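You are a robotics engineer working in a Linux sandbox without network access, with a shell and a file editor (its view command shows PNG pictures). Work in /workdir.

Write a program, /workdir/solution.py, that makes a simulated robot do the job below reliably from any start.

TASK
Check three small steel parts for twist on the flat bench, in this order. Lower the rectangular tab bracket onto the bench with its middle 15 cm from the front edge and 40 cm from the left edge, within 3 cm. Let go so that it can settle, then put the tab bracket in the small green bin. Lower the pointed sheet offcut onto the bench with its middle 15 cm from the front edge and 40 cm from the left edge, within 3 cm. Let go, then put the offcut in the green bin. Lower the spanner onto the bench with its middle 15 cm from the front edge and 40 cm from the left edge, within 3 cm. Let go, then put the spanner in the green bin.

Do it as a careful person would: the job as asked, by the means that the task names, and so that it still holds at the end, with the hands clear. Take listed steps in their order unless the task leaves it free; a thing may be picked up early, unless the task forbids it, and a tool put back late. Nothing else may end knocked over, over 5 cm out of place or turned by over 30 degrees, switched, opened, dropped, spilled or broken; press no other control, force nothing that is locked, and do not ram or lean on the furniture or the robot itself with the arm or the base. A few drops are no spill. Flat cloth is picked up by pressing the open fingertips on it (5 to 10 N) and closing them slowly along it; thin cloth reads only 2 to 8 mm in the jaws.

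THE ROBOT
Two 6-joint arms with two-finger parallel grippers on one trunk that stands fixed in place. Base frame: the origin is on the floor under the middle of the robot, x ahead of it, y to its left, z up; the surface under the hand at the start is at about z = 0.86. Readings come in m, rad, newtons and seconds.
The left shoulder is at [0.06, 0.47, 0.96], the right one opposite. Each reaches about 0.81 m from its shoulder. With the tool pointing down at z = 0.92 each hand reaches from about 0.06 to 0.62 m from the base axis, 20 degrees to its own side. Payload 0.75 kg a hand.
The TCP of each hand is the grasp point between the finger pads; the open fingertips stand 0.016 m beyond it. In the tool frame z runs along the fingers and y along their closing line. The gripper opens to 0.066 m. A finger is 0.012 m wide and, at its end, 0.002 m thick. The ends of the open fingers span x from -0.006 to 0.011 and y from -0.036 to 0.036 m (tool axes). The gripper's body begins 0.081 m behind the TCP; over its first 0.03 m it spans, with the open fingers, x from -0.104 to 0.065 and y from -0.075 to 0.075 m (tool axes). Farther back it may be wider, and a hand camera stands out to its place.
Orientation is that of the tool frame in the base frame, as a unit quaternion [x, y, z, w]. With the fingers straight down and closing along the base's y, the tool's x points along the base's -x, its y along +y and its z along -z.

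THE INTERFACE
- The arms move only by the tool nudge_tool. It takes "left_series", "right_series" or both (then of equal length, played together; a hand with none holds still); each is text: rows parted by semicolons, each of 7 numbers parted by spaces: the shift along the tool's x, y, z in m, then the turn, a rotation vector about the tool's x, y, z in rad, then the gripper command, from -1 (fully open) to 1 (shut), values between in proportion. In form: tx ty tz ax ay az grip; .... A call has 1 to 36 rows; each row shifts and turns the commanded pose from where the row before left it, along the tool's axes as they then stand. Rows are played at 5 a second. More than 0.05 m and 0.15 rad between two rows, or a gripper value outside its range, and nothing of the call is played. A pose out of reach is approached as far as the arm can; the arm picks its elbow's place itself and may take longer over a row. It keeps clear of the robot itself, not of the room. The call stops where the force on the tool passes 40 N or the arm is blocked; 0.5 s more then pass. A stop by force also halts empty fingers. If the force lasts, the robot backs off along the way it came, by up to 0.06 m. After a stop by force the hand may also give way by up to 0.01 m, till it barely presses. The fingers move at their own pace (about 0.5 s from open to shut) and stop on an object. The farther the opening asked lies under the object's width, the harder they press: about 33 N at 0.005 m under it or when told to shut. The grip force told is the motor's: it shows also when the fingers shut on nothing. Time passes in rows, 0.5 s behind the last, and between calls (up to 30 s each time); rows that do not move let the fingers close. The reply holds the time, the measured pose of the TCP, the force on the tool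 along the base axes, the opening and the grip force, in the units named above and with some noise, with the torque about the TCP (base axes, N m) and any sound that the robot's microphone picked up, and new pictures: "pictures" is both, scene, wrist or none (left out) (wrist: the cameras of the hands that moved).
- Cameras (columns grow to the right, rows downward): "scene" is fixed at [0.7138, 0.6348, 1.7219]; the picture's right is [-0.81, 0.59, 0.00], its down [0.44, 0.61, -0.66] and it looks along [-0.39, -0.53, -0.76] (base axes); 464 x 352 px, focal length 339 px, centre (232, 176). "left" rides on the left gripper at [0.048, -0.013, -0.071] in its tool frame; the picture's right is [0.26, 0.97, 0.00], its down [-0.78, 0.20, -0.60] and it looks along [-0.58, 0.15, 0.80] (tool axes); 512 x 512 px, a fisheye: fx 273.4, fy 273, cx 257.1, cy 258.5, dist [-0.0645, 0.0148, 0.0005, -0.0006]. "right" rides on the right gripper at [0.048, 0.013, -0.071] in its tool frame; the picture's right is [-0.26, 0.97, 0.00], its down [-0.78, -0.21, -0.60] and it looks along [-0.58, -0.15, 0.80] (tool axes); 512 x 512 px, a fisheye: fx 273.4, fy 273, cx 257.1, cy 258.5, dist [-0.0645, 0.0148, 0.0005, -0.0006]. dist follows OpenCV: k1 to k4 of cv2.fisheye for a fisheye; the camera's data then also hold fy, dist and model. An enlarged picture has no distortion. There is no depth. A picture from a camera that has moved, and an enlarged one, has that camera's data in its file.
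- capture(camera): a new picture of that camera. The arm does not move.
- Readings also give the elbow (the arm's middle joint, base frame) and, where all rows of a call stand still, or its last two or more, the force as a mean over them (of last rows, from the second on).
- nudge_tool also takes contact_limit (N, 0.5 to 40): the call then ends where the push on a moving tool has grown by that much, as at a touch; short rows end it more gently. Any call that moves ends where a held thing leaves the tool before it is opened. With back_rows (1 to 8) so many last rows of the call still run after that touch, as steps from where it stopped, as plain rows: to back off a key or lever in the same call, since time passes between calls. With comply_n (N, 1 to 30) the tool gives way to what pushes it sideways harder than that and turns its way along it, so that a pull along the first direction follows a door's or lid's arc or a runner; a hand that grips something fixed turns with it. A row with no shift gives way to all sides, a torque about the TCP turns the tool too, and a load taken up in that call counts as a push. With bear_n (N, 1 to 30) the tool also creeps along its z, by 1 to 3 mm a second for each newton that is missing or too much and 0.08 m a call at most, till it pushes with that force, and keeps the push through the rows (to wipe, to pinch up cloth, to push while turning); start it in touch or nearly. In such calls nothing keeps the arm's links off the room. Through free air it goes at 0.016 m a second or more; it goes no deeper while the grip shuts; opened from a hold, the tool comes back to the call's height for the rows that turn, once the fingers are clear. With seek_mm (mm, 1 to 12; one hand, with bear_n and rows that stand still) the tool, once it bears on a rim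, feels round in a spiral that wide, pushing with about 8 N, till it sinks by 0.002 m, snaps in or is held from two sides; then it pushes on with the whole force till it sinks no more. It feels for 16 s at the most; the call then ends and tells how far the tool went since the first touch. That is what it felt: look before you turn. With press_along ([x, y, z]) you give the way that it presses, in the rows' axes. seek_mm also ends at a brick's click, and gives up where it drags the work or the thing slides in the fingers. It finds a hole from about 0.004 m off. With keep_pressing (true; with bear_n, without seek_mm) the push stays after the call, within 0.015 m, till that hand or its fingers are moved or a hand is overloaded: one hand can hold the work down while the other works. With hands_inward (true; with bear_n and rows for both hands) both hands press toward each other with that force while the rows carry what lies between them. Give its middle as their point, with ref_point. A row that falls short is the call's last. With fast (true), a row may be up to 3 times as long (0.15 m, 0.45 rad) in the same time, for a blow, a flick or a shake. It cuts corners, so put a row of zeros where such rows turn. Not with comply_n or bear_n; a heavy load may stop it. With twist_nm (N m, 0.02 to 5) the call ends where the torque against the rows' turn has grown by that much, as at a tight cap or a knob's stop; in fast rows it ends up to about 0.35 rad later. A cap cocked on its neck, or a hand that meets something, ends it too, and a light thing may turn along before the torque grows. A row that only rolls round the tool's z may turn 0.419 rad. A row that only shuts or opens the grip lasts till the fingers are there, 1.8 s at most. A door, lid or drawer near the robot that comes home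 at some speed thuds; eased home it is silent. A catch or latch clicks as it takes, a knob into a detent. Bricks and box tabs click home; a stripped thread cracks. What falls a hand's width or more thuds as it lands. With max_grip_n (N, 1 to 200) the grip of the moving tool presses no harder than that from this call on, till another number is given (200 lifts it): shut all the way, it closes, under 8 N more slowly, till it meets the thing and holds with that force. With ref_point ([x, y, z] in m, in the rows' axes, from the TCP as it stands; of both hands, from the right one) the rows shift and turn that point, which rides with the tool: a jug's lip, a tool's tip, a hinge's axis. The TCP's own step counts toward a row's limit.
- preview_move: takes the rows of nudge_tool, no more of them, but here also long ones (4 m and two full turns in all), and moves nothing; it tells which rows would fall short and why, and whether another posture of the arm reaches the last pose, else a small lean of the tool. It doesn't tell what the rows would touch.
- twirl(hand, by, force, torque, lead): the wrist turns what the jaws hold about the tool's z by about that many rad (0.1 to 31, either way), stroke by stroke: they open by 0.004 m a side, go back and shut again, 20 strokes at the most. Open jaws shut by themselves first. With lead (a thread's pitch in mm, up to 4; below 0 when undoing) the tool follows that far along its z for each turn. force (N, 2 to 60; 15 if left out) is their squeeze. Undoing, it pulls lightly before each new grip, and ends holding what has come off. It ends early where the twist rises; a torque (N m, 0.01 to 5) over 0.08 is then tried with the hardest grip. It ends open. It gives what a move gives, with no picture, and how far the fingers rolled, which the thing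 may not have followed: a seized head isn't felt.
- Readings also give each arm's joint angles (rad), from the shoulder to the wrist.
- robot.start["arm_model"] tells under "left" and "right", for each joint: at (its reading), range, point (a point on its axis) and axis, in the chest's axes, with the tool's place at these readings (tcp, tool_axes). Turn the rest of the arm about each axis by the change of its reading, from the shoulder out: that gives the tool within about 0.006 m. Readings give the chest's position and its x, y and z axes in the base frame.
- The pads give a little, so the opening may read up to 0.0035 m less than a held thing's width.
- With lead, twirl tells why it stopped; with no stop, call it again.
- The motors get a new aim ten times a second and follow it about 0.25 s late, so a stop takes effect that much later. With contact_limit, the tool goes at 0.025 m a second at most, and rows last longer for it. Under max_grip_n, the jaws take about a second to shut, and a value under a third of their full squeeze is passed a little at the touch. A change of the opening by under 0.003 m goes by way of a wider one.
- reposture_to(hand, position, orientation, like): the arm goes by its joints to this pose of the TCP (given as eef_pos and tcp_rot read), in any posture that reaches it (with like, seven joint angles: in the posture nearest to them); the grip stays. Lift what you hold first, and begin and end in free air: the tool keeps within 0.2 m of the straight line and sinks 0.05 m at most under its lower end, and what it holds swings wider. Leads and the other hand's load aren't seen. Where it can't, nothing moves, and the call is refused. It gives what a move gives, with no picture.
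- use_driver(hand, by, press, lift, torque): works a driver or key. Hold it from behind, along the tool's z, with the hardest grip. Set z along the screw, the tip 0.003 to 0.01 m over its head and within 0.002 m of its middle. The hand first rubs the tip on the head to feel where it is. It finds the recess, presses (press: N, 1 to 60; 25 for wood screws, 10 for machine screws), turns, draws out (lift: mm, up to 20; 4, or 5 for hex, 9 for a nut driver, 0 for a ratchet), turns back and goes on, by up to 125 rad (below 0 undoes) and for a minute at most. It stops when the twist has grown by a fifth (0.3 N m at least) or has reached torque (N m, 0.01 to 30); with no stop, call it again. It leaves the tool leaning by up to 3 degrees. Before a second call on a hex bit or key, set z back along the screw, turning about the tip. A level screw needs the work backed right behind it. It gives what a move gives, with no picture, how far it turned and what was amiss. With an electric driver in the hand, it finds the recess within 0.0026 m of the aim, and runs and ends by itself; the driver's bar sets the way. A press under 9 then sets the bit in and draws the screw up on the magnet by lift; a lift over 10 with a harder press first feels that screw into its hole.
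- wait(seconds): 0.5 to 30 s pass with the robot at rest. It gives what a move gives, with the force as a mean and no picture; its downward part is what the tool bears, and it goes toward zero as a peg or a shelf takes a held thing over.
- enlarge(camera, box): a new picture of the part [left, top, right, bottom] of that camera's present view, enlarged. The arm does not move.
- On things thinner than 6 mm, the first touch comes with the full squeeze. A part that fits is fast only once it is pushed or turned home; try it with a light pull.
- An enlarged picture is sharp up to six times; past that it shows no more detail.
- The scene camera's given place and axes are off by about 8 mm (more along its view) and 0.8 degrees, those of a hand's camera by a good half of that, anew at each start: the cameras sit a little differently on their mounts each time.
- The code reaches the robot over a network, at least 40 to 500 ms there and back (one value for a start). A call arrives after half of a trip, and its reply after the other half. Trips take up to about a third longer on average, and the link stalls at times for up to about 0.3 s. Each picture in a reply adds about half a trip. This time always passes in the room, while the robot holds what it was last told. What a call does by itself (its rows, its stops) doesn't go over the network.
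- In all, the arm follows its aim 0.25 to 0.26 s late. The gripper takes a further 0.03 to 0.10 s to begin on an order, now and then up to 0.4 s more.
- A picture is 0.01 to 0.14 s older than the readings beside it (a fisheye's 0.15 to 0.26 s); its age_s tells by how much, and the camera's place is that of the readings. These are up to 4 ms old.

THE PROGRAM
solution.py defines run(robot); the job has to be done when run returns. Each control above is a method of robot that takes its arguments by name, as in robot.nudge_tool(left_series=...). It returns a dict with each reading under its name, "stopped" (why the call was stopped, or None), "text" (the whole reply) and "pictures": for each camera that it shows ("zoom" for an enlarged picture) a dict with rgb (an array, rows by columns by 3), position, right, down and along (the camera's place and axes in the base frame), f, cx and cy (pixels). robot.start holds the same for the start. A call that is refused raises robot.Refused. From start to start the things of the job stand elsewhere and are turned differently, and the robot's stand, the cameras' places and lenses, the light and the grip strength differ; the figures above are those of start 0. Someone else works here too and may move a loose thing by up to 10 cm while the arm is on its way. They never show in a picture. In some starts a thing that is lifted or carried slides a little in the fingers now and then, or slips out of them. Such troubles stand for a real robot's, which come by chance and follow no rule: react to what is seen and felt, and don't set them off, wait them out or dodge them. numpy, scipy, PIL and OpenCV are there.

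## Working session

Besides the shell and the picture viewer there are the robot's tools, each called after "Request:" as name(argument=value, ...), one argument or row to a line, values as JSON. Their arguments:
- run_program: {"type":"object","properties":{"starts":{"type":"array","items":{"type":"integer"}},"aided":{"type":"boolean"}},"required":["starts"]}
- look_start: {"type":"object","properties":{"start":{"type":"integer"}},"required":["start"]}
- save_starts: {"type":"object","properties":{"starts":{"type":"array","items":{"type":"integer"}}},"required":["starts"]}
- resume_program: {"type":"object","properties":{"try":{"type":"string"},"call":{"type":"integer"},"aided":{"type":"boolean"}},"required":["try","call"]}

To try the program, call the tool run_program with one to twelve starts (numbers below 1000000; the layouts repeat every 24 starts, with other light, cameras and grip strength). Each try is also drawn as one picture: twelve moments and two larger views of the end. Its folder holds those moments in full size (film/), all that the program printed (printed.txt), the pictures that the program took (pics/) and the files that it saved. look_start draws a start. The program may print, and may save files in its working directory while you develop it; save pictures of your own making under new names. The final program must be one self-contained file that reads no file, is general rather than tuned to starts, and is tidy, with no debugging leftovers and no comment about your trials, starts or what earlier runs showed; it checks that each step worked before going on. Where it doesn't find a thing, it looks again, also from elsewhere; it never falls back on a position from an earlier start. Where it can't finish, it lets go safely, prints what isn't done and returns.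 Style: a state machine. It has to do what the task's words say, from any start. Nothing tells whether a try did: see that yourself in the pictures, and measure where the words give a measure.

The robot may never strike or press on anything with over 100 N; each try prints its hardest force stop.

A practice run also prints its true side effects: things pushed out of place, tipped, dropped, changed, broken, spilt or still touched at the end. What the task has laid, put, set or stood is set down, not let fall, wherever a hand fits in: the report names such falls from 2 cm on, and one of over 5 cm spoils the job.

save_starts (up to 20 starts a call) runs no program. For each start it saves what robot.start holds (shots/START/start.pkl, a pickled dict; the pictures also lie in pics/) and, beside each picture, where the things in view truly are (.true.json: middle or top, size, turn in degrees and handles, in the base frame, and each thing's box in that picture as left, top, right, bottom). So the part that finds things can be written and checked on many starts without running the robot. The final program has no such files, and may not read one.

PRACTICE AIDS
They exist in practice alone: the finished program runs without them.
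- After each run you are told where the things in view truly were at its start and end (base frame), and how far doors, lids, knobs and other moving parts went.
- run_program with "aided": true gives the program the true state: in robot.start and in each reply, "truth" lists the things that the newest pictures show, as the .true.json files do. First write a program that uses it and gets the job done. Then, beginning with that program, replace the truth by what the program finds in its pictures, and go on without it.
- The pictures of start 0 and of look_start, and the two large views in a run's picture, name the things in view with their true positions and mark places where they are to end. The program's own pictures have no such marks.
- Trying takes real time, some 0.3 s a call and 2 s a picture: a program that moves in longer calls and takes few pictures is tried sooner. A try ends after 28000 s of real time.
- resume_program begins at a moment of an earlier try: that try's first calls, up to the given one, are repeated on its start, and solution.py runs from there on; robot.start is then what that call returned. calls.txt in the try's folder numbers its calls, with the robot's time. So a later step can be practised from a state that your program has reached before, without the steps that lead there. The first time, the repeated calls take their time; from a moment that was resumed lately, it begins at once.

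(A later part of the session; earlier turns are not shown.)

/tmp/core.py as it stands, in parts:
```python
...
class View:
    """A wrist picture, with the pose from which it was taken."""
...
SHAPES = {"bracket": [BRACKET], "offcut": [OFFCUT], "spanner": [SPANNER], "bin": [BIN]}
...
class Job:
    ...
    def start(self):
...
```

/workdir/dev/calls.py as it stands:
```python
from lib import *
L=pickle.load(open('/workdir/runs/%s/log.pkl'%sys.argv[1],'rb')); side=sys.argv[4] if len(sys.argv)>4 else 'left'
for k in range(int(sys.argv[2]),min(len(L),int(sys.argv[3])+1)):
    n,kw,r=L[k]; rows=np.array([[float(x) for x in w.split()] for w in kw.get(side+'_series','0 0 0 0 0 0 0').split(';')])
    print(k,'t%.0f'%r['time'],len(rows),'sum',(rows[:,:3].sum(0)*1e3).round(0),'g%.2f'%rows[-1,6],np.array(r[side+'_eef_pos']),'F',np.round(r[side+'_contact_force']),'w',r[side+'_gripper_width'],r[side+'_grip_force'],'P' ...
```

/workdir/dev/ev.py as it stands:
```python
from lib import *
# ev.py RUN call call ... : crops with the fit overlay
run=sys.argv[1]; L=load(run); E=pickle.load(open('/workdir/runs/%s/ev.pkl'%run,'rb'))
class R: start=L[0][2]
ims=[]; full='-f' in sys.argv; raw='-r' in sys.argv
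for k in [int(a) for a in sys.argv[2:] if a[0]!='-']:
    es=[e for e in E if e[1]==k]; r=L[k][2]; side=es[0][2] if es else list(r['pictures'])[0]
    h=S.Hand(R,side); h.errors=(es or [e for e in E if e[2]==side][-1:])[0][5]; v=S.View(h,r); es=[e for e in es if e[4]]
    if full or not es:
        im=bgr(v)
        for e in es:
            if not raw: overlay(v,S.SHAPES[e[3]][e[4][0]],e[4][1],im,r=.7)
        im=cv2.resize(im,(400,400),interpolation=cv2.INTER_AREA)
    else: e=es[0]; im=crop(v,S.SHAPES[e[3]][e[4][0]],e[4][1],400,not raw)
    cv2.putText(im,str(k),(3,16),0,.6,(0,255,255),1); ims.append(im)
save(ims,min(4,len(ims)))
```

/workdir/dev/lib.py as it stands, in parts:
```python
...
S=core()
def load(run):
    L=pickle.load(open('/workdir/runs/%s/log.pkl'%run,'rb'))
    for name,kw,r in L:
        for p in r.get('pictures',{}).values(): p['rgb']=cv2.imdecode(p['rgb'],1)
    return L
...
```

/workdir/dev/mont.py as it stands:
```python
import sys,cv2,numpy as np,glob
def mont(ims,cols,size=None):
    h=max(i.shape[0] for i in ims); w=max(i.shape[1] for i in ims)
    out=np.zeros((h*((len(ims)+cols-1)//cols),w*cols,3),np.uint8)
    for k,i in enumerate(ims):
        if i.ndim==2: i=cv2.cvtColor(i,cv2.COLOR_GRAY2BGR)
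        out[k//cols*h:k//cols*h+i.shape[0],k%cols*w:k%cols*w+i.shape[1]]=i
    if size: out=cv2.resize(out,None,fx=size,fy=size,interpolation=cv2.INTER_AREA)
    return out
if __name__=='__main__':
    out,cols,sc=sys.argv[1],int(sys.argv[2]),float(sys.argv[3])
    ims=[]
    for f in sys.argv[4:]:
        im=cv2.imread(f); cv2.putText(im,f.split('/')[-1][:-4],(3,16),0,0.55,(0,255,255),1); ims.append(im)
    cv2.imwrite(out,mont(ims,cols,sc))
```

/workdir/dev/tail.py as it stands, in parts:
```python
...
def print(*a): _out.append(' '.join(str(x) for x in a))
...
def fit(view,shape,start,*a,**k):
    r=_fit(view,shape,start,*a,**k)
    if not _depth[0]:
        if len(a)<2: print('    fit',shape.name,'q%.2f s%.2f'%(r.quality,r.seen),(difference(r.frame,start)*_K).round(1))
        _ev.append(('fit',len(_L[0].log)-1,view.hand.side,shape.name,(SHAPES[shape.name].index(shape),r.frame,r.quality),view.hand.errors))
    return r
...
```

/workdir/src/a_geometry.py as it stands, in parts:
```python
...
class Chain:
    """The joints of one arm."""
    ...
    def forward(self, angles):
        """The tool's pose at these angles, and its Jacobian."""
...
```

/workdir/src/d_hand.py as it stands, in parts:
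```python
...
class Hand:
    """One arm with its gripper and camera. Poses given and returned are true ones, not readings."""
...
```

View /workdir/view/a.png

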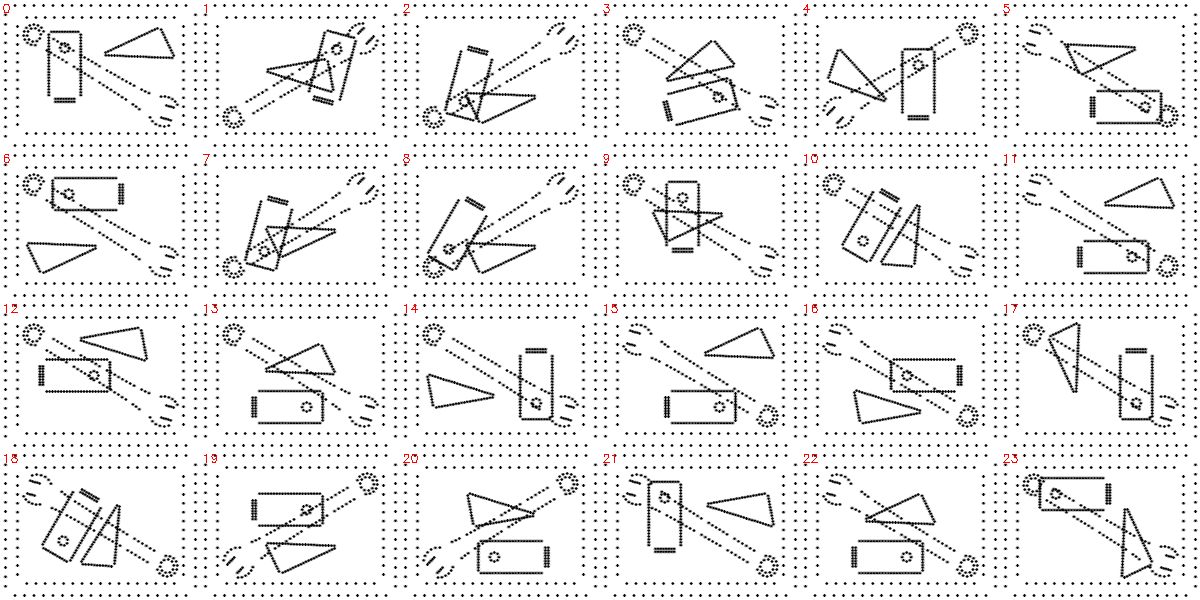

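Request:
run_program(
  starts=[0,2,3,4,5,12],
  aided=true,
)

```text
start 0: the program ran to its end; ended at 782 s after 350 calls; force stops 10, the hardest at 40 N; side effects: none; picture: runs/013_start0/film.png
truly, at the start (base frame, m): steel tab bracket middle [0.365, 0.232, 0.871], turned -90.0 degrees; steel work bench middle [0.65, -0.6, 0.43], turned -90.0 degrees; small green bin middle [0.449, -0.111, 0.89], turned -169.0 degrees; steel offcut middle [0.352, 0.123, 0.866], turned -90.0 degrees; spanner middle [0.396, 0.441, 0.864], turned -90.0 degrees
truly, at the end (base frame, m): steel tab bracket middle [0.486, -0.128, 0.876], turned 107.0 degrees; steel work bench middle [0.65, -0.6, 0.43], turned -90.0 degrees; small green bin middle [0.445, -0.126, 0.89], turned -163.0 degrees; steel offcut middle [0.419, -0.171, 0.871], turned -166.0 degrees; spanner middle [0.444, -0.125, 0.87], turned -14.0 degrees
truly, parts that move: part sensor plunger slides from 0 (shut) to 6 (open) mm: -0 at the start, -0 to -0 on the way, -0 at the end
short: stopped in row 3 (right hand): the force on the tool passed its limit at 40 N (the readings are from after the stop); the commanded pose is now the measured one; a move was cut short: stopped in row 3 (right hand): the force on the tool passed its limit at 40 N (the readings are from after the stop); the commanded pose is now the measured one; a move was cut short: stopped in row 3 (right hand): the force on the tool passed its limit at 40 N (the readings are from after the stop); the commanded pose is now the measured one; the bracket is in the bin; the offcut lies 5 mm from the check spot; the offcut is in the bin; the spanner lies 3 mm from the check spot; the spanner is in the bin

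start 2: the program ran to its end; ended at 382 s after 186 calls; force stops 0; side effects: none; picture: runs/013_start2/film.png
truly, at the start (base frame, m): steel tab bracket middle [0.401, 0.362, 0.871], turned -90.0 degrees; steel work bench middle [0.65, -0.55, 0.43], turned -90.0 degrees; small green bin middle [0.422, -0.044, 0.89], turned 100.0 degrees; steel offcut middle [0.371, 0.151, 0.866], turned -90.0 degrees; spanner middle [0.508, 0.511, 0.864], turned -90.0 degrees
truly, at the end (base frame, m): steel tab bracket middle [0.435, -0.034, 0.876], turned 102.0 degrees; steel work bench middle [0.65, -0.55, 0.43], turned -90.0 degrees; small green bin middle [0.422, -0.043, 0.89], turned 101.0 degrees; steel offcut middle [0.433, -0.047, 0.873], turned -12.0 degrees; spanner middle [0.424, -0.044, 0.873], turned 132.0 degrees
truly, parts that move: part sensor plunger slides from 0 (shut) to 6 (open) mm: -0 at the start, -0 to -0 on the way, -0 at the end
the bracket lies 6 mm from the check spot; the bracket is in the bin; the offcut lies 3 mm from the check spot; the offcut is in the bin; the spanner lies 2 mm from the check spot; the spanner is in the bin

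start 3: the program ran to its end; ended at 341 s after 175 calls; force stops 0; side effects: none; picture: runs/013_start3/film.png
truly, at the start (base frame, m): steel tab bracket middle [0.413, 0.293, 0.871], turned -90.0 degrees; steel work bench middle [0.7, -0.6, 0.43], turned -90.0 degrees; small green bin middle [0.433, -0.058, 0.89], turned -25.0 degrees; steel offcut middle [0.403, 0.123, 0.866], turned -90.0 degrees; spanner middle [0.481, 0.442, 0.864], turned -90.0 degrees
truly, at the end (base frame, m): steel tab bracket middle [0.411, -0.068, 0.876], turned 156.0 degrees; steel work bench middle [0.7, -0.6, 0.43], turned -90.0 degrees; small green bin middle [0.433, -0.058, 0.89], turned -25.0 degrees; steel offcut middle [0.476, -0.081, 0.871], turned -88.0 degrees; spanner middle [0.433, -0.056, 0.87], turned -55.0 degrees
the bracket lies 3 mm from the check spot; the bracket is in the bin; the offcut lies 3 mm from the check spot; the offcut is in the bin; the spanner lies 3 mm from the check spot; the spanner is in the bin

start 4: the program ran to its end; ended at 358 s after 169 calls; force stops 0; side effects: bracket was dropped, not set down; steel tab bracket was let fall 10 cm into its place; picture: runs/013_start4/film.png
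truly, at the start (base frame, m): steel tab bracket middle [0.343, 0.25, 0.871], turned -90.0 degrees; steel work bench middle [0.65, -0.6, 0.43], turned -90.0 degrees; small green bin middle [0.391, -0.095, 0.89], turned 71.0 degrees; steel offcut middle [0.355, 0.148, 0.866], turned -90.0 degrees; spanner middle [0.467, 0.387, 0.864], turned -90.0 degrees
truly, at the end (base frame, m): steel tab bracket middle [0.411, -0.133, 0.876], turned 67.0 degrees; steel work bench middle [0.65, -0.6, 0.43], turned -90.0 degrees; small green bin middle [0.389, -0.096, 0.89], turned 73.0 degrees; steel offcut middle [0.382, -0.095, 0.871], turned -122.0 degrees; spanner middle [0.389, -0.094, 0.873], turned -76.0 degrees
truly, parts that move: part sensor plunger slides from 0 (shut) to 6 (open) mm: -0 at the start, -0 to -0 on the way, -0 at the end
the bracket lies 3 mm from the check spot; the green bin is no longer to be seen; the bracket is in the bin; the offcut lies 4 mm from the check spot; the offcut is in the bin; the spanner lies 2 mm from the check spot; the spanner is in the bin

start 5: the program ran to its end; ended at 306 s after 163 calls; force stops 0; side effects: none; picture: runs/013_start5/film.png
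truly, at the start (base frame, m): steel tab bracket middle [0.324, 0.366, 0.871], turned -90.0 degrees; steel work bench middle [0.65, -0.55, 0.43], turned -90.0 degrees; small green bin middle [0.395, -0.003, 0.89], turned 87.0 degrees; steel offcut middle [0.414, 0.175, 0.866], turned -90.0 degrees; spanner middle [0.335, 0.516, 0.864], turned -90.0 degrees
truly, at the end (base frame, m): steel tab bracket middle [0.374, 0.011, 0.876], turned 87.0 degrees; steel work bench middle [0.65, -0.55, 0.43], turned -90.0 degrees; small green bin middle [0.396, -0.004, 0.89], turned 87.0 degrees; steel offcut middle [0.42, -0.044, 0.871], turned -108.0 degrees; spanner middle [0.397, -0.003, 0.87], turned -124.0 degrees
truly, parts that move: part sensor plunger slides from 0 (shut) to 6 (open) mm: -0 at the start, -0 to -0 on the way, -0 at the end
the bracket lies 3 mm from the check spot; the bracket is in the bin; the offcut lies 3 mm from the check spot; the offcut is in the bin; the spanner lies 4 mm from the check spot; the spanner is in the bin

start 12: the program ran to its end; ended at 367 s after 172 calls; force stops 0; side effects: none; picture: runs/013_start12/film.png
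truly, at the start (base frame, m): steel tab bracket middle [0.321, 0.292, 0.871], turned -90.0 degrees; steel work bench middle [0.65, -0.6, 0.43], turned -90.0 degrees; small green bin middle [0.41, -0.04, 0.89], turned -32.0 degrees; steel offcut middle [0.343, 0.174, 0.866], turned -90.0 degrees; spanner middle [0.395, 0.532, 0.864], turned -90.0 degrees
truly, at the end (base frame, m): steel tab bracket middle [0.39, -0.024, 0.876], turned 148.0 degrees; steel work bench middle [0.65, -0.6, 0.43], turned -90.0 degrees; small green bin middle [0.414, -0.038, 0.89], turned -30.0 degrees; steel offcut middle [0.446, -0.017, 0.871], turned -47.0 degrees; spanner middle [0.413, -0.036, 0.87], turned -61.0 degrees
truly, parts that move: part sensor plunger slides from 0 (shut) to 6 (open) mm: -0 at the start, -0 to -0 on the way, -0 at the end
the bracket lies 5 mm from the check spot; the bracket is in the bin; the offcut lies 5 mm from the check spot; the offcut is in the bin; the spanner lies 5 mm from the check spot; the spanner is in the bin
```

```bash
cd /workdir; head -c 7000 runs/013_start0/trace.txt | cut -c1-170; echo ......; sed -n 20,62p runs/013_start4/trace.txt | cut -c1-170
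```

```text
[0] start None l
    cal 958 [ 0.   0.1 -0.1  0.2 -0.6 -3.1  0.3  0.   0.   0.7  3.4 -1.1]
    search bin 7 [ 0.45   -0.1121] 11 q0.92 s1.00 0
    search bracket 7 [0.3667 0.232 ] -90 q1.00 s1.00 0
    search offcut 7 [0.353 0.123] -90 q1.00 s1.00 0
    search spanner 7 [0.397  0.4429] -91 q0.80 s1.00 0
[7] choose bracket l
    plan left check cost 0.00 grip (0.0335, 0, 0.012) lean 0 open 0.025 goal [0.444 0.208] -90 cpu 0.1
[7] approach bracket l
    search bracket 1 [0.3665 0.2319] -90 q0.97 s1.00 0
[8] grasp bracket l
    fit bracket q0.96 s1.00 [ 0.  -0.  -0.  -0.2 -0.4  0. ]
    lower None 4 calls [-0.1 -0.  -0.2 -0.4 -0.  -0.4] F [2.3, -1.2, 6.4]
    fit bracket q1.00 s0.80 [ 0.  -0.   0.  -0.1  0.2  0. ]
    touch True 3 calls [ 0.  -0.   0.   0.  -0.3 -7.4] tip 2.7 F [0.0, 0.8, 7.9]
    fit bracket q0.90 s0.80 [ 0.  -0.  -0.   0.4 -0.5  0. ]
   off [-0.9 -0.1 -0.3]
[19] lift bracket l
   in hand 1.0 0.6 0.0015 [-0.1  0.3  0.2 -0.3  1.2 -0.9]
[20] carry_over bracket l
   in hand 1.0 0.6 0.0015 [-0.1  0.1  0.2 -0.2  1.2 -0.9]
[21] set_down bracket l
    lower None 4 calls [ 0.2  0.1  0.2  1.4  0.5 -0.2] F [2.8, -0.9, 5.0]
    touch True 3 calls [ 0.1 -0.1  0.  -0.6 -0.7 -7.6] tip 2.3 F [2.0, -0.5, 8.1]
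   in hand 1.0 0.6 0.0015 [-0.2  0.1  0.2 -0.1  1.4 -1.2]
   set down True [ 0.6  0.1  0.2  0.6 -0.   0.8]
[31] verify bracket l
    search bracket 1 [0.4436 0.2149] -90 q1.00 s1.00 0
the bracket lies 7 mm from the check spot
[32] choose bracket l
    plan left relay cost 2.00 grip (0.0335, 0, 0.012) lean 0 open 0.025 goal [0.364 0.   ] 180 cpu 0.8
[32] approach bracket l
    search bracket 1 [0.4438 0.2151] -90 q0.99 s1.00 0
[33] grasp bracket l
    fit bracket q0.99 s1.00 [ 0.  -0.  -0.1 -0.2 -0.5  0. ]
    lower None 3 calls [ 0.3  0.1 -0.  -0.4  0.7 -4.3] F [2.6, -1.7, 5.5]
    fit bracket q1.00 s0.80 [ 0.  -0.   0.  -0.  -0.2  0. ]
    touch True 3 calls [-0.1 -0.2  0.   0.4 -0.3 -3.6] tip 2.3 F [0.0, 0.6, 9.8]
    fit bracket q0.98 s0.80 [ 0.  -0.  -0.   0.4 -0.   0. ]
   off [-0.7 -0.4 -0.7]
[43] lift bracket l
   in hand 1.0 0.6 0.0015 [-0.2  0.1  0.1 -0.7  1.2 -1.1]
[44] carry_over bracket l
   in hand 1.0 0.6 0.0015 [-0.1 -0.9  0.4  0.   0.3 -0.6]
[45] set_down bracket l
    lower None 7 calls [ 0.1 -0.1 -0.   0.3  1.  -0.2] F [2.0, -3.9, 5.4]
    touch True 3 calls [-0.2 -0.1  0.   0.3 -0.8 -7.5] tip 3.0 F [7.1, -11.1, 13.5]
   in hand 0.98 0.6 0.0015 [-0.1 -0.7  0.4 -0.5  0.1 -0.4]
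   set down True [-1.  -0.3  0.   0.4 -0.4  0.6]
[58] verify bracket l
    search bracket 1 [0.367  0.0008] 180 q0.95 s1.00 0
[58] choose bracket l
    cal 481 [ 0.  -0.4 -0.4 -2.8  0.7 -1.5 -0.1 -0.1 -0.   2.6  2.  -4.2]
    search bin 6 [ 0.4541 -0.1218] 9 q0.97 s1.00 0
    search bracket 6 [ 0.3738 -0.0073] 178 q0.97 s1.00 0
    plan right bin cost 0.30 grip (0.0335, 0, 0.012) lean 0 open 0.025 goal [ 0.487 -0.114] 101 cpu 7.7
[66] choose bracket r
    plan right bin cost 0.30 grip (0.0335, 0, 0.012) lean 0 open 0.025 goal [ 0.491 -0.124] 99 cpu 0.9
[66] approach bracket r
    search bracket 1 [ 0.3732 -0.0086] 178 q0.97 s1.00 0
[67] grasp bracket r
    fit bracket q0.76 s0.80 [ 0.  -0.  -0.2  0.3  0.6  0. ]
    lower None 2 calls [ 0.2 -0.1 -0.3  0.6 -0.2  1.1] F [14.4, 23.8, 1.4]
    fit bracket q0.59 s0.80 [ 0.  -0.  -0.   0.3  0.3  0. ]
    touch True 4 calls [ 1.5 -0.9 -0.2  1.4  2.7 -3.1] tip 8.4 F [8.2, 11.9, 10.1]
    fit bracket q0.57 s0.80 [ 0.  -0.  -0.4  1.5  1.9  0. ]
   off [0.4 0.2 5.5]
[77] lift bracket r
   in hand 0.92 0.6 0.0015 [-0.2  0.1 -0.1  1.   1.6  1.5]
[78] carry_over bracket r
   in hand 0.88 0.6 0.0015 [-0.2  1.1 -0.2  2.   1.9  1.7]
[79] aim_at_bin bracket r
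    search bin 1 [ 0.4797 -0.1165] -171 q0.76 s0.75 0
[79] lift bracket r
   in hand 0.95 0.6 0.0015 [-0.2  1.2 -0.3  1.6  2.   1.8]
[80] carry_over bracket r
a move was cut short: stopped in row 3 (right hand): the force on the tool passed its limit at 40 N (the readings are from after the stop); the commanded pose is now the 
[81] recover bracket r
   in hand 0.89 0.6 0.0015 [-0.2  1.1 -0.4  1.9  2.   1.8]
[81] lift bracket r
   in hand 0.83 0.6 0.0015 [-0.2  1.  -0.6  1.8  1.9  1.7]
[82] carry_over bracket r
   in hand 0.89 0.6 0.0015 [-0.1  0.9 -0.6  1.8  1.6  1.4]
[83] aim_at_bin bracket r
    search bin 1 None
[83] look_around bracket r
    search bin 1 [ 0.4527 -0.1216] 9 q0.97 s0.75 0
[84] lift bracket r
   in hand 0.83 0.6 0.0015 [-0.2  0.6 -0.5  1.3  2.   1.7]
[85] carry_over bracket r
   in hand 0.89 0.6 0.0015 [-0.2  1.1 -0.5  2.2  1.6  1.5]
[86] aim_at_bin bracket r
    search bin 1 [ 0.3889 -0.1317] -171 q0.82 s0.75 0
[86] lift bracket r
   in hand 0.96 0.6 0.0015 [-0.2  1.7 -0.5  1.9  1.7  1.7]
[87] carry_over bracket r
   in hand 0.91 0.6 0.0015 [-0.2  2.5 -0.5  1.7  1.4  1.4]
[88] aim_at_bin bracket r
    search bin 1 None
[88] look_around bracket r
    search bin 1 None
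    search bin 2 [ 0.4542 -0.1217] 10 q0.90 s1.00 0
[90] lift bracket r
   in hand 0.81 0.6 0.0015 [-0.2  1.8 -0.3  1.5  1.7  1.7]
[91] carry_over bracket r
   in hand 0.96 0.6 0.0015 [-0.2  1.7 -0.4  2.   1.8  1.8]
[92] aim_at_bin bracket r
    search bin 1 [ 0.4794 -0.1166] 9 q0.77 s0.75 0
[92] lift bracket r
   in hand 0.96 0.6 0.0015 [-0.2  1.6 -0.5  1.6  1.6  1.7]
[93] carry_over bracket r
a move was cut short: stopped in row 3 (right hand): the force on the tool passed its limit at 40 N (the readings are from after the stop); the commanded pose is now the 
[94] recover bracket r
   in hand 0.93 0.6 0.0015 [-0.2  1.6 -0.6  2.   1.7  1.8]
[94] lift bracket r
   in hand 0.89 0.6 0.0015 [-0.2  1.1 -0.6  1.9  1.7  1.8]
[95] carry_over bracket r
   in hand 0.89 0.6 0.0015 [-0.2  0.9 -0.6  2.   1.8  1.8]
[96] aim_at_bin bracket r
    search bin 1 None
[96] look_around bracket r
    search bin 1 [ 0.453  -0.1212] -171 q0.99 s0.75 0
[97] lift bracket r
   in hand 0.8 0.6 0.0015 [-0.2  1.5 -0.6  1.8  1.7  1.9]
[98] carry_over bracket r
   in hand 0.93 0.6 0.0015 [-0.2  1.4 -0.6  1.5  1.5  1.8]
[99] aim_at_bin bracket r
    search bin 1 [ 0.3898 -0.1314] -171 q0.82 s0.75 0
[99] lift bracket r
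   in hand 0.92 0.6 0.0015 [-0.2  0.5 -0.5  1.9  1.4  1.8]
[100] carry_over bracket r
   in hand 0.89 0.6 0.0015 [-0.2  1.5 -0.5  1.7  1.2  1.7]
[101] aim_at_bin bracket r
    search bin 1 None
[101] look_around bracket r
    search bin 1 None
    search bin 2 [ 0.454  -0.1218] -171 q0.86 s1.00 0
[103] lift bracket r
   in hand 0.81 0.6 0.0015 [-0.3  1.  -0.3  1.   1.8  2.1]
[104] carry_over bracket r
   in hand 0.96 0.6 0.0015 [-0.2  1.4 -0.4  1.9  1.3  1.7]
[105] aim_at_bin bracket r
    search bin 1 [ 0.4799 -0.1163] 9 q0.82 s0.75 0
[105] lift bracket r
   in hand 0.9 0.6 0.0015 [-0.3  1.5 -0.5  1.7  1.5  1.9]
[106] carry_over bracket r
   in hand 0.87 0.6 0.0015 [-0.2  1.8 -0.6  1.8  1.6  1.9]
[107] aim_at_bin bracket r
    search bin 1 None
[107] look_around bracket r
    search bin 1 [ 0.4528 -0.1214] -171 q0.98 s0.75 0
[108] lift bracket r
   in hand 0.89 0.6 0.0015 [-0.2  1.  -0.5  1.6  1.6
......
[20] carry_over bracket l
   in hand 1.0 0.6 0.0017 [-0.   0.4 -0.4 -1.3 -0.6 -0.1]
[21] set_down bracket l
    lower None 4 calls [ 0.  -0.   0.2  0.2  0.4 -2.6] F [4.1, -2.4, 5.7]
    touch True 3 calls [-0.1 -0.2 -0.3 -0.5 -0.3 -6.2] tip 2.2 F [3.9, -2.5, 7.5]
   in hand 1.0 0.6 0.0017 [-0.1  0.3 -0.3 -1.  -0.4 -0.4]
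   set down True [-0.   0.1 -0.1 -0.6  0.2 -0.5]
[31] verify bracket l
    search bracket 1 [0.45   0.2144] -90 q1.00 s1.00 0
the bracket lies 3 mm from the check spot
[32] choose bracket l
    plan left bin cost 1.31 grip (0.006, 0, 0.002) lean 26 open 0.054 goal [ 0.417 -0.076] -19 cpu 0.5
[32] approach bracket l
    search bracket 1 [0.4508 0.2138] -90 q1.00 s1.00 0
[33] grasp bracket l
    fit bracket q0.93 s1.00 [ 0.   0.  -0.  -0.4  0.1  0. ]
    lower None 3 calls [ 0.1 -0.1  0.  -0.8 -0.   0.2] F [4.2, -1.1, 5.6]
    fit bracket q0.89 s1.00 [ 0.   0.  -0.1 -0.1 -0.   0. ]
    touch True 3 calls [-0.2 -0.1  0.1  0.2  0.1 -9.1] tip 0.8 F [-0.2, 0.9, 7.7]
    fit bracket q0.89 s1.00 [ 0.   0.  -0.   0.2  0.   0. ]
   off [ 0.7 -1.1 -1.2]
[43] lift bracket l
   in hand 0.79 1.0 0.031 [ 0.  -1.6 -0.1  0.7 -0.  -0.9]
[44] carry_over bracket l
   in hand 0.99 1.0 0.031 [-0.  -1.1 -0.   0.   1.3 -1.6]
[47] aim_at_bin bracket l
    search bin 1 None
[47] look_around bracket l
    search bin 1 None
    search bin 2 None
    search bin 3 None
the green bin is no longer to be seen
[50] let_go bracket l
[51] find bracket l
[51] look_around bracket l
    search bracket 1 [ 0.4206 -0.1263] 74 q0.94 s1.00 0
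the bracket is in the bin
[52] choose offcut l
    plan left check cost 0.00 grip (-0.037, -0.0105, 0.007) lean 0 open 0.024 goal [0.452 0.214] -89 cpu 0.1
[52] approach offcut l
    search offcut 1 [0.3645 0.1536] -89 q1.00 s1.00 0
[53] grasp offcut l
    fit offcut q1.00 s1.00 [-0.  -0.  -0.  -0.3  0.1  0. ]
```

```bash
cd /workdir/dev && python ev.py 013_start0 79 83 86 76 -f && cp ../view/a.png /tmp/a1.png && python ev.py 013_start4 47 48 49 50 -f && python -c "
import cv2,numpy as np
cv2.imwrite('../view/a.png',np.vstack([cv2.imread('/tmp/a1.png'),cv2.imread('../view/a.png')]))"; python calls.py 013_start0 66 83 right; cat > fr.py <<'E'
from lib import *
for run in sys.argv[1:]:
  L=pickle.load(open(run+'/log.pkl','rb'))
  for side in ('left','right'):
    d=np.array([(r[side+'_joint angles'][3],np.linalg.norm(r[side+'_contact_force']),np.linalg.norm(r[side+'_contact_force'])*math.sin(r[side+'_joint angles'][3]/2)) for n,kw,r in L if side+'_series' in kw and 'bear_n' not in kw and r[side+'_joint angles'][3]<0.9]).reshape(-1,3)
    if len(d): print(run[-11:],side,len(d),'minq3 %.2f maxF %.0f'%(d[:,0].min(),d[:,1].max()),'F*sin',np.percentile(d[:,2],[50,90,100]).round(1))
E
python fr.py ../runs/013_* ../runs/007_*
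```

```text
66 t146 11 sum [-17.  44.  42.] g-1.00 [0.3603 0.062  1.0125] F [-14. -23.  -7.] w 0.066 0.1 P 
67 t156 9 sum [82.  7. 40.] g0.24 [0.3334 0.0033 0.9529] F [-17. -27.  -7.] w 0.0249 0.0 P 
68 t158 5 sum [ 4. -1. 37.] g0.24 [0.3321 0.0002 0.9012] F [13. 22.  2.] w 0.0249 0.0 P 
69 t159 2 sum [ 0. -1. 10.] g0.24 [ 0.3329 -0.0003  0.8899] F [15. 22.  1.] w 0.0249 0.0  
70 t160 1 sum [-0.  1.  5.] g0.24 [ 0.3327 -0.0003  0.8829] F [14. 24.  1.] w 0.0249 0.1  
71 t161 3 sum [0. 0. 0.] g0.24 [ 0.3325 -0.0006  0.8824] F [14. 24. -0.] w 0.0249 0.0 P 
72 t162 5 sum [0. 0. 0.] g0.24 [0.3333 0.0009 0.8798] F [13. 21.  7.] w 0.0249 0.0  
73 t164 5 sum [0. 0. 0.] g0.24 [0.3337 0.0016 0.8793] F [12. 20.  9.] w 0.0249 0.0  
74 t166 5 sum [0. 0. 0.] g0.24 [0.3337 0.0017 0.8793] F [ 7. 10.  8.] w 0.0249 0.0  
75 t167 5 sum [0. 0. 0.] g0.24 [0.3339 0.0021 0.8793] F [ 8. 12. 10.] w 0.0249 0.1  
76 t168 3 sum [0. 0. 0.] g0.24 [0.334  0.0023 0.8794] F [ 7. 11.  9.] w 0.0249 0.0 P 
77 t170 3 sum [0. 0. 0.] g1.00 [0.3332 0.0027 0.8799] F [-3. -6.  2.] w 0.0015 33.0  
78 t172 9 sum [ -6.   3. -75.] g1.00 [0.3308 0.0028 0.9348] F [-6. -8. -9.] w 0.0015 33.3 P 
79 t178 23 sum [ -30. -158.  -34.] g1.00 [ 0.4819 -0.0824  0.9564] F [10. 10. -3.] w 0.0015 33.3 P 
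80 t180 3 sum [-0.  0. -2.] g1.00 [ 0.4818 -0.082   0.9597] F [ 7.  7. -3.] w 0.0015 32.5 P 
81 t181 3 sum [-8. -2. -0.] g1.00 [ 0.4895 -0.0829  0.958 ] F [-3. -4. -2.] w 0.0015 33.0 P stopped in row 3 (right hand): the force on the tool passed its limit 
82 t183 3 sum [-0.  0. -3.] g1.00 [ 0.4894 -0.0829  0.961 ] F [10.  8.  4.] w 0.0015 32.9 P 
83 t184 4 sum [ -1.   0. -11.] g1.00 [ 0.4893 -0.0829  0.9584] F [27. 24.  6.] w 0.0015 32.3 P 
/013_start0 left 24 minq3 0.57 maxF 37 F*sin [ 6.7 10.9 11.2]
/013_start0 right 94 minq3 0.54 maxF 40 F*sin [ 7.  12.3 14.6]
013_start12 left 37 minq3 0.55 maxF 37 F*sin [ 6.3 10.2 13.5]
/013_start2 left 38 minq3 0.53 maxF 32 F*sin [3.7 9.1 9.6]
/013_start3 left 42 minq3 0.54 maxF 38 F*sin [ 3.5  8.8 10.9]
/013_start4 left 39 minq3 0.48 maxF 40 F*sin [ 5.5 10.7 11.7]
/013_start5 left 39 minq3 0.56 maxF 38 F*sin [ 4.5 10.1 11.6]
```

View /workdir/view/a.png

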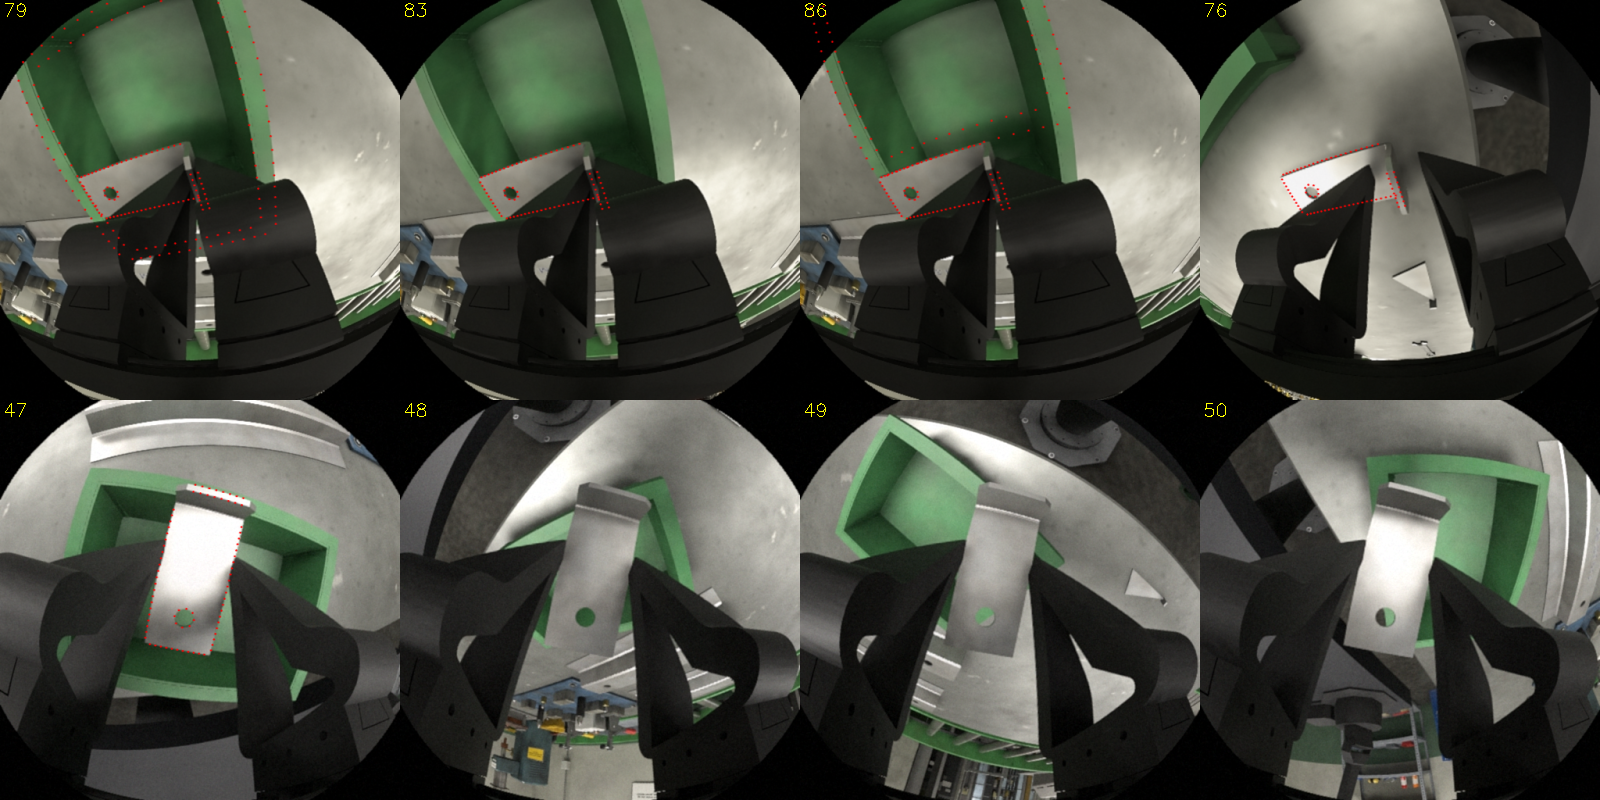

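```bash
cd /workdir/dev && python - <<'E'
from lib import *
class R: start=pickle.load(open('../shots/0/start.pkl','rb'))
c=S.Chain(R.start,'left')
for q in (.5,.55,.6,.65,.7,.75,.8,.9):
    a=c.rest.copy(); a[2]=q; T,_=c.forward(a); print(q, round(np.linalg.norm(T[:3,3]-c.wrist_length*T[:3,2]-c.shoulder),4),end=' | ')
E
echo; for s in 0.585 0.577; do sed -i "s/^STRETCH = [0-9.]*/STRETCH = $s/" ../src/a_geometry.py; python t8.py | cut -c1-150 | sed 's/Lc g. l0 0.[01] //g'; done; grep -h "lower\|touch\|off \[" ../runs/013_start0/trace.txt | tail -22 | cut -c1-120
```

```text
0.5 0.5988 | 0.55 0.5963 | 0.6 0.5935 | 0.65 0.5902 | 0.7 0.5867 | 0.75 0.5827 | 0.8 0.5784 | 0.9 0.5686 | 
 0 L0.699 | Lr g0 l0 2.0 Rb g0 l0 0.3 | Lr g0 l0 2.0 Rb g0 l0 0.1 | Lr g0 l0 2.1 Rb g0 l7 0.4 t4
 1 L0.647 | Lb g0 l26 0.9 | Lb g0 l22 1.0 | Lc g0 l0 1.0 Lb g0 l13 1.5 t1
 2 L0.629 | Lb g0 l13 0.4 | Lb g0 l18 0.8 | Lb g0 l7 1.3 t1
 3 L0.646 | Lb g0 l18 0.6 | Lb g0 l22 1.3 | Lb g0 l13 1.3 t1
 4 L0.655 | Lb g0 l26 1.0 | Lb g0 l22 1.3 | Lb g0 l18 1.8 t1
 5 L0.580 | Lb g0 l0 0.3 | Lb g0 l7 0.1 | Lb g0 l7 0.9 t1
 6 L0.552 | Lb g0 l13 0.4 | Lb g0 l0 0.1 | Lb g0 l7 0.7 t1
 7 L0.649 | Lb g0 l26 1.0 | Lb g0 l22 1.0 | Lb g0 l13 1.5 t1
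 8 L0.610 | Lb g0 l22 0.7 | Lb g0 l7 0.4 | Lb g0 l13 0.8 t1
 9 L0.642 | Lb g1 l18 0.7 | Lb g0 l13 1.3 | Lr g0 l0 2.1 Rb g0 l0 0.8 t2
10 L0.650 | Lb g0 l26 0.9 | Lb g0 l18 0.7 | Lb g0 l18 1.4 t1
11 L0.559 | Lb g0 l13 0.4 | Lb g0 l0 0.1 | Lb g0 l0 0.7 t1
12 L0.619 | Lb g0 l18 0.3 | Lb g0 l7 0.6 | Lb g0 l7 0.9 t1
13 L0.647 | Lb g1 l18 1.0 | Lb g0 l13 1.3 | Lb g0 l13 1.3 t1
14 L0.576 | Lb g0 l0 0.3 | Lb g0 l7 0.1 | Lb g0 l7 0.1 t1
15 L0.553 | Lb g0 l13 0.3 | Lb g0 l0 0.2 | Lb g0 l7 0.6 t1
16 L0.625 | Lb g0 l13 0.4 | Lb g0 l22 0.5 | Lb g0 l13 0.6 t1
17 L0.690 | Lr g0 l0 2.0 Rb g0 l0 0.3 | Lr g0 l0 2.0 Rb g0 l7 0.2 | Lr g0 l0 2.0 Rb g0 l7 0.8 t4
18 L0.660 | Lb g0 l13 1.1 | Lb g0 l26 0.9 | Lb g0 l18 1.4 t1
19 L0.593 | Lb g0 l7 0.5 | Lb g0 l7 0.3 | Lb g2 l0 0.9 t1
20 L0.643 | Lb g1 l26 1.2 | Lb g0 l26 0.9 | Lb g0 l13 1.4 t1
21 L0.582 | Lb g0 l0 0.3 | Lb g0 l7 0.1 | Lb g0 l0 0.2 t1
22 L0.630 | Lb g1 l18 0.7 | Lb g0 l13 1.1 | Lb g0 l13 0.9 t1
23 L0.695 | Lr g0 l0 2.0 Rb g0 l0 0.2 | Lr g0 l0 2.0 Rb g0 l7 0.2 | Lr g0 l0 2.0 Rb g0 l0 0.8 t4
 0 L0.699 | Lr g0 l0 2.0 Rb g0 l0 0.3 | Lr g0 l7 2.1 Rb g0 l0 0.6 | Lr g0 l0 2.2 Rb g0 l7 0.9 t4
 1 L0.647 | Lb g0 l26 1.5 | Lb g0 l13 0.9 | Lc g0 l0 1.0 Lb g0 l18 1.5 t1
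 2 L0.629 | Lb g0 l26 0.6 | Lb g0 l13 0.5 | Lb g0 l13 0.9 t1
 3 L0.646 | Lb g1 l13 1.0 | Lb g0 l26 1.0 | Lb g0 l18 1.3 t1
 4 L0.655 | Lb g0 l26 1.5 | Lb g0 l26 1.4 | Lr g0 l0 2.6 Rb g0 l7 0.9 t2
 5 L0.580 | Lb g0 l7 0.6 | Lb g0 l0 0.3 | Lb g2 l0 0.7 t1
 6 L0.552 | Lb g0 l7 0.4 | Lb g0 l0 0.1 | Lb g0 l0 0.7 t1
 7 L0.649 | Lb g0 l26 1.5 | Lb g0 l26 1.1 | Lb g0 l18 1.6 t1
 8 L0.610 | Lb g0 l22 0.7 | Lb g0 l7 0.4 | Lb g0 l7 0.9 t1
 9 L0.642 | Lb g1 l18 0.9 | Lb g1 l22 1.6 | Lr g0 l0 2.1 Rb g0 l7 0.8 t2
10 L0.650 | Lb g0 l13 1.1 | Lb g0 l26 0.9 | Lb g0 l18 1.4 t1
11 L0.559 | Lb g0 l13 0.4 | Lb g0 l0 0.1 | Lb g0 l0 0.7 t1
12 L0.619 | Lb g0 l18 0.5 | Lb g0 l7 0.6 | Lb g0 l18 1.2 t1
13 L0.647 | Lb g0 l26 1.1 | Lb g0 l18 0.9 | Lb g0 l18 1.4 t1
14 L0.576 | Lb g0 l7 0.2 | Lb g0 l7 0.2 | Lb g0 l7 0.9 t1
15 L0.553 | Lb g0 l13 0.3 | Lb g0 l0 0.2 | Lb g0 l7 0.6 t1
16 L0.625 | Lb g0 l13 0.3 | Lb g0 l18 0.9 | Lb g0 l13 1.1 t1
17 L0.690 | Lr g0 l0 2.0 Rb g0 l0 0.2 | Lr g0 l0 2.0 Rb g0 l0 0.2 | Lr g0 l0 2.0 Rb g0 l7 0.8 t3
18 L0.660 | Lb g0 l13 0.8 | Lb g0 l26 1.6 | Lb g0 l18 1.8 t1
19 L0.593 | Lb g0 l13 0.7 | Lb g0 l7 0.4 | Lb g0 l13 1.0 t1
20 L0.643 | Lb g0 l26 0.9 | Lb g0 l26 1.1 | Lb g0 l18 1.5 t1
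21 L0.582 | Lb g0 l7 0.5 | Lb g0 l7 0.3 | Lb g2 l0 0.8 t1
22 L0.630 | Lb g1 l18 0.8 | Lb g0 l13 1.1 | Lb g0 l13 1.2 t1
23 L0.695 | Lr g0 l0 2.0 Rb g0 l0 0.2 | Lr g0 l0 2.0 Rb g0 l7 0.2 | Lr g0 l0 2.0 Rb g0 l0 0.8 t4
    lower None 3 calls [-0.2  0.1  0.1 -1.2 -0.4 -0.9] F [21.0, 27.9, 4.9]
    touch True 2 calls [ 0.9 -0.7  0.1  1.1  1.6 -0.1] tip 9.1 F [17.0, 22.7, 11.8]
   off [ 0.3 -0.3  7.3]
    lower None 8 calls [-0.1 -0.3  0.1  0.1 -1.3  0.7] F [-3.8, -3.5, 2.0]
    lower None 5 calls [-0.5  0.1 -0.2 -0.2 -1.3 -4.3] F [5.5, 2.6, 9.0]
    touch True 2 calls [ 0.1 -0.1  0.  -0.1 -0.  -0.2] tip 13.3 F [6.5, 4.8, 8.3]
    lower None 3 calls [ 0.   0.1  0.2  0.8 -0.7 -0.5] F [1.3, 1.6, 6.9]
    touch True 4 calls [ 0.1 -0.1  0.   1.1 -0.1 -6.3] tip 0.2 F [2.0, 0.1, 8.5]
   off [-0.1 -1.2  0.2]
    lower None 4 calls [ 0.4 -0.2 -0.3  0.2  1.9 -1.2] F [1.3, -1.7, 5.8]
    touch True 4 calls [-0.1 -0.1  0.  -0.  -0.5 -7.8] tip -0.2 F [-1.4, 0.9, 6.4]
    lower None 3 calls [ 0.1  0.2 -0.  -1.4  0.3 -2.5] F [1.0, -1.9, 6.1]
    touch True 3 calls [-0.1 -0.1  0.  -0.1  0.5 -4.9] tip 0.1 F [-0.1, -0.2, 9.5]
   off [-1.6  1.9 -0. ]
    lower None 7 calls [ 0.5  0.6 -0.  -1.3  1.6 -2.6] F [-0.1, 0.0, 4.9]
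    touch True 4 calls [ -0.1  -0.1   0.1   0.7  -0.3 -11. ] tip 0.5 F [4.1, -5.9, 8.2]
    lower None 2 calls [-0.5  0.3  0.3 -1.7  0.6 -0.7] F [20.2, 30.7, 1.1]
    touch True 2 calls [ 0.8 -0.6  0.6  0.1  0.2 -0.1] tip 6.9 F [14.7, 21.7, 8.8]
   off [-0.6 -0.8  6.8]
    lower None 3 calls [ 0.5 -0.5 -0.1  0.6 -1.4  7.9] F [-5.2, -4.9, -0.1]
    lower None 6 calls [-0.2  0.   0.1  0.1 -0.6 -2.3] F [3.6, 3.7, 6.1]
    touch True 3 calls [ 0.2 -0.  -0.2  0.1  0.6 -2.7] tip 12.3 F [2.0, 2.0, 7.9]
```

```bash
cd /workdir/dev && sed -i "s/^STRETCH = [0-9.]*/STRETCH = 0.58/" ../src/a_geometry.py && cat > zf.py <<'E'
from lib import *
import re
FR=np.array([1e-4,1e-4,0.2,0.01,0.01,0.01])
for run in sys.argv[1:]:
    L=load(run); E=pickle.load(open('/workdir/runs/%s/ev.pkl'%run,'rb')); T=open('/workdir/runs/%s/trace.txt'%run).read()
    class R: start=L[0][2]
    for m in re.finditer(r'\[(\d+)\] grasp (\w+) (\w)\n(?:.*\n){3}.*tip (\S+).*\n.*\n   off (.*)\n\[(\d+)\]',T):
        a,b=int(m[1]),int(m[6]); o=[]
        for e in E:
            if a<=e[1]<b:
                h=S.Hand(R,e[2]); h.errors=e[5]; v=S.View(h,L[e[1]][2]); s=S.fit(v,S.SHAPES[e[3]][0],e[4][1],FR); o.append('%5.1f q%.2f'%((s.frame[2,3]-.86)*1e3,s.quality))
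        print(run[4:],m[2][:3],m[3],' '.join(o),'| tip',m[4],'off',m[5])
E
python zf.py 013_start0 013_start2 013_start3 013_start4 013_start5 013_start12
```

```text
start0 bra l   1.3 q1.00   1.0 q0.97   1.0 q1.00   1.2 q0.98 | tip 2.7 off [-0.9 -0.1 -0.3]
start0 bra l   0.7 q0.99   0.6 q0.99   0.9 q0.98   0.9 q0.98 | tip 2.3 off [-0.7 -0.4 -0.7]
start0 bra r   1.9 q0.99   1.9 q0.97   2.3 q0.91   1.8 q0.81 | tip 8.4 off [0.4 0.2 5.5]
start0 off l   2.2 q1.00   1.9 q1.00   2.5 q1.00   2.6 q1.00 | tip 2.8 off [-1.1 -3.1  0.8]
start0 off l   1.7 q1.00   1.9 q1.00   2.2 q1.00   2.1 q1.00 | tip 2.3 off [ 0.9 -0.4  0.3]
start0 off r   3.7 q1.00   3.7 q1.00   3.6 q1.00   3.4 q1.00 | tip 9.1 off [ 0.3 -0.3  7.3]
start0 spa l  -1.3 q0.70  -0.1 q0.77  -0.1 q0.80  -0.2 q0.80 | tip 0.2 off [-0.1 -1.2  0.2]
start0 spa l  -1.5 q0.75  -0.4 q0.82  -0.1 q0.78  -0.2 q0.75 | tip 0.1 off [-1.6  1.9 -0. ]
start0 spa r   0.7 q0.73   1.1 q0.82   1.3 q0.81   1.4 q0.86 | tip 6.9 off [-0.6 -0.8  6.8]
start2 bra l  -0.2 q1.00  -0.1 q0.97   0.1 q0.98   0.0 q1.00 | tip 4.0 off [-0.6  0.2  1. ]
start2 bra l   0.6 q1.00   0.7 q1.00   0.7 q0.97   0.9 q0.98 | tip 4.8 off [-1.6 -0.4  1. ]
start2 off l   2.6 q1.00   2.2 q1.00   2.4 q1.00   6.0 q0.97 | tip 4.3 off [ 0.6 -2.6  2.3]
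start2 off l   2.7 q0.95   2.1 q1.00   2.5 q1.00 | tip 4.7 off [-1.5 -0.1  0.7]
start2 spa l  -3.7 q0.60  -3.1 q0.62  -2.5 q0.74 | tip 1.1 off [4.2 0.6 1.2]
start2 spa l  -5.6 q0.75  -1.1 q0.77  -0.5 q0.73  -0.5 q0.86 | tip 1.3 off [-0.5 -1.9  1.3]
start2 spa l  -0.6 q0.84  -0.4 q0.76   0.3 q0.67   0.2 q0.77 | tip 4.2 off [ 0.  -0.5  2.5]
start3 bra l   1.1 q1.00   1.1 q0.97   1.2 q0.97   1.2 q0.98 | tip -1.5 off [ 0.2  0.1 -4.5]
start3 bra l   0.3 q0.99   1.3 q0.86   0.5 q0.96   0.5 q0.97 | tip 0.3 off [-0.3 -0.7 -5.4]
start3 off l   1.3 q1.00   1.5 q1.00   2.5 q1.00   2.2 q1.00 | tip -2.5 off [-2.8 -1.6 -4.5]
start3 off l   1.9 q1.00   2.3 q1.00   2.2 q1.00   2.0 q1.00 | tip 0.3 off [-1.9 -0.5 -4.9]
start3 spa l  -0.9 q0.72   0.6 q0.66   0.9 q0.79   0.7 q0.79 | tip -3.6 off [-0.8  0.3 -3.6]
start3 spa l  -3.8 q0.63  -6.5 q0.60  -4.1 q0.64  -0.3 q0.74 | tip -2.3 off [-0.3 -0.1 -4.1]
start4 bra l   0.6 q1.00   0.8 q0.98   0.7 q0.98   0.8 q1.00 | tip 2.2 off [-1.   1.  -0.8]
start4 bra l   0.9 q1.00   0.6 q0.93   0.4 q0.90   0.7 q0.89 | tip 0.8 off [ 0.7 -1.1 -1.2]
start4 off l   1.4 q1.00   0.9 q1.00   1.6 q1.00   1.6 q1.00 | tip 1.9 off [-1.  -3.6 -0.1]
start4 off l   1.0 q1.00   1.2 q1.00   1.6 q0.93   1.7 q1.00 | tip 2.1 off [-2.2 -2.4 -0.6]
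start4 spa l  -3.8 q0.70  -1.4 q0.76  -2.7 q0.84 -10.3 q0.62 | tip -0.5 off [ 0.7 -0.5 -0.5]
start4 spa l  -3.8 q0.88  -2.3 q0.80  -1.5 q0.81 | tip 2.5 off [-3.6 -1.4  1.2]
start5 bra l   0.2 q1.00   0.2 q0.91   0.3 q1.00   0.2 q1.00 | tip 6.6 off [-1.8 -1.1  3.6]
start5 bra l   0.9 q1.00   0.8 q0.96   1.1 q0.95   0.8 q0.95 | tip 9.3 off [-0.1 -2.   4.7]
start5 off l   1.6 q1.00   1.6 q1.00   1.9 q1.00   5.2 q0.95 | tip 7.4 off [ 0.8 -1.1  5.4]
start5 off l   1.6 q1.00   2.4 q1.00   2.4 q1.00   6.5 q0.97 | tip 7.4 off [-0.3 -2.4  4.5]
start5 spa l  -4.4 q0.76  -2.9 q0.73   0.6 q0.77   0.4 q0.82 | tip 4.9 off [0.  3.1 4.8]
start5 spa l  -1.1 q0.76  -1.1 q0.72  -1.4 q0.65  -1.3 q0.69 | tip 6.4 off [0.  1.2 5.5]
start12 bra l   1.2 q1.00   1.2 q0.99   1.3 q1.00   1.4 q0.98 | tip 0.8 off [-1.   0.1 -2.2]
start12 bra l   0.7 q0.98   0.6 q0.99   0.2 q0.95   0.2 q0.94 | tip -1.4 off [-1.2  0.1 -2.2]
start12 off l   2.3 q1.00   2.6 q1.00   3.1 q1.00   2.9 q1.00 | tip 0.8 off [-1.9 -0.7 -1.2]
start12 off l   1.6 q1.00   2.0 q1.00   1.8 q0.98   1.8 q1.00 | tip 1.6 off [-2.2 -0.8 -2.8]
start12 spa l  -2.8 q0.74  -0.4 q0.73  -0.6 q0.76  -0.5 q0.86 | tip -2.7 off [-0.3  1.1 -2.8]
start12 spa l  -2.9 q0.67  -2.4 q0.74  -0.5 q0.77  -0.5 q0.79 | tip -1.3 off [-0.4 -0.6 -2.3]
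```

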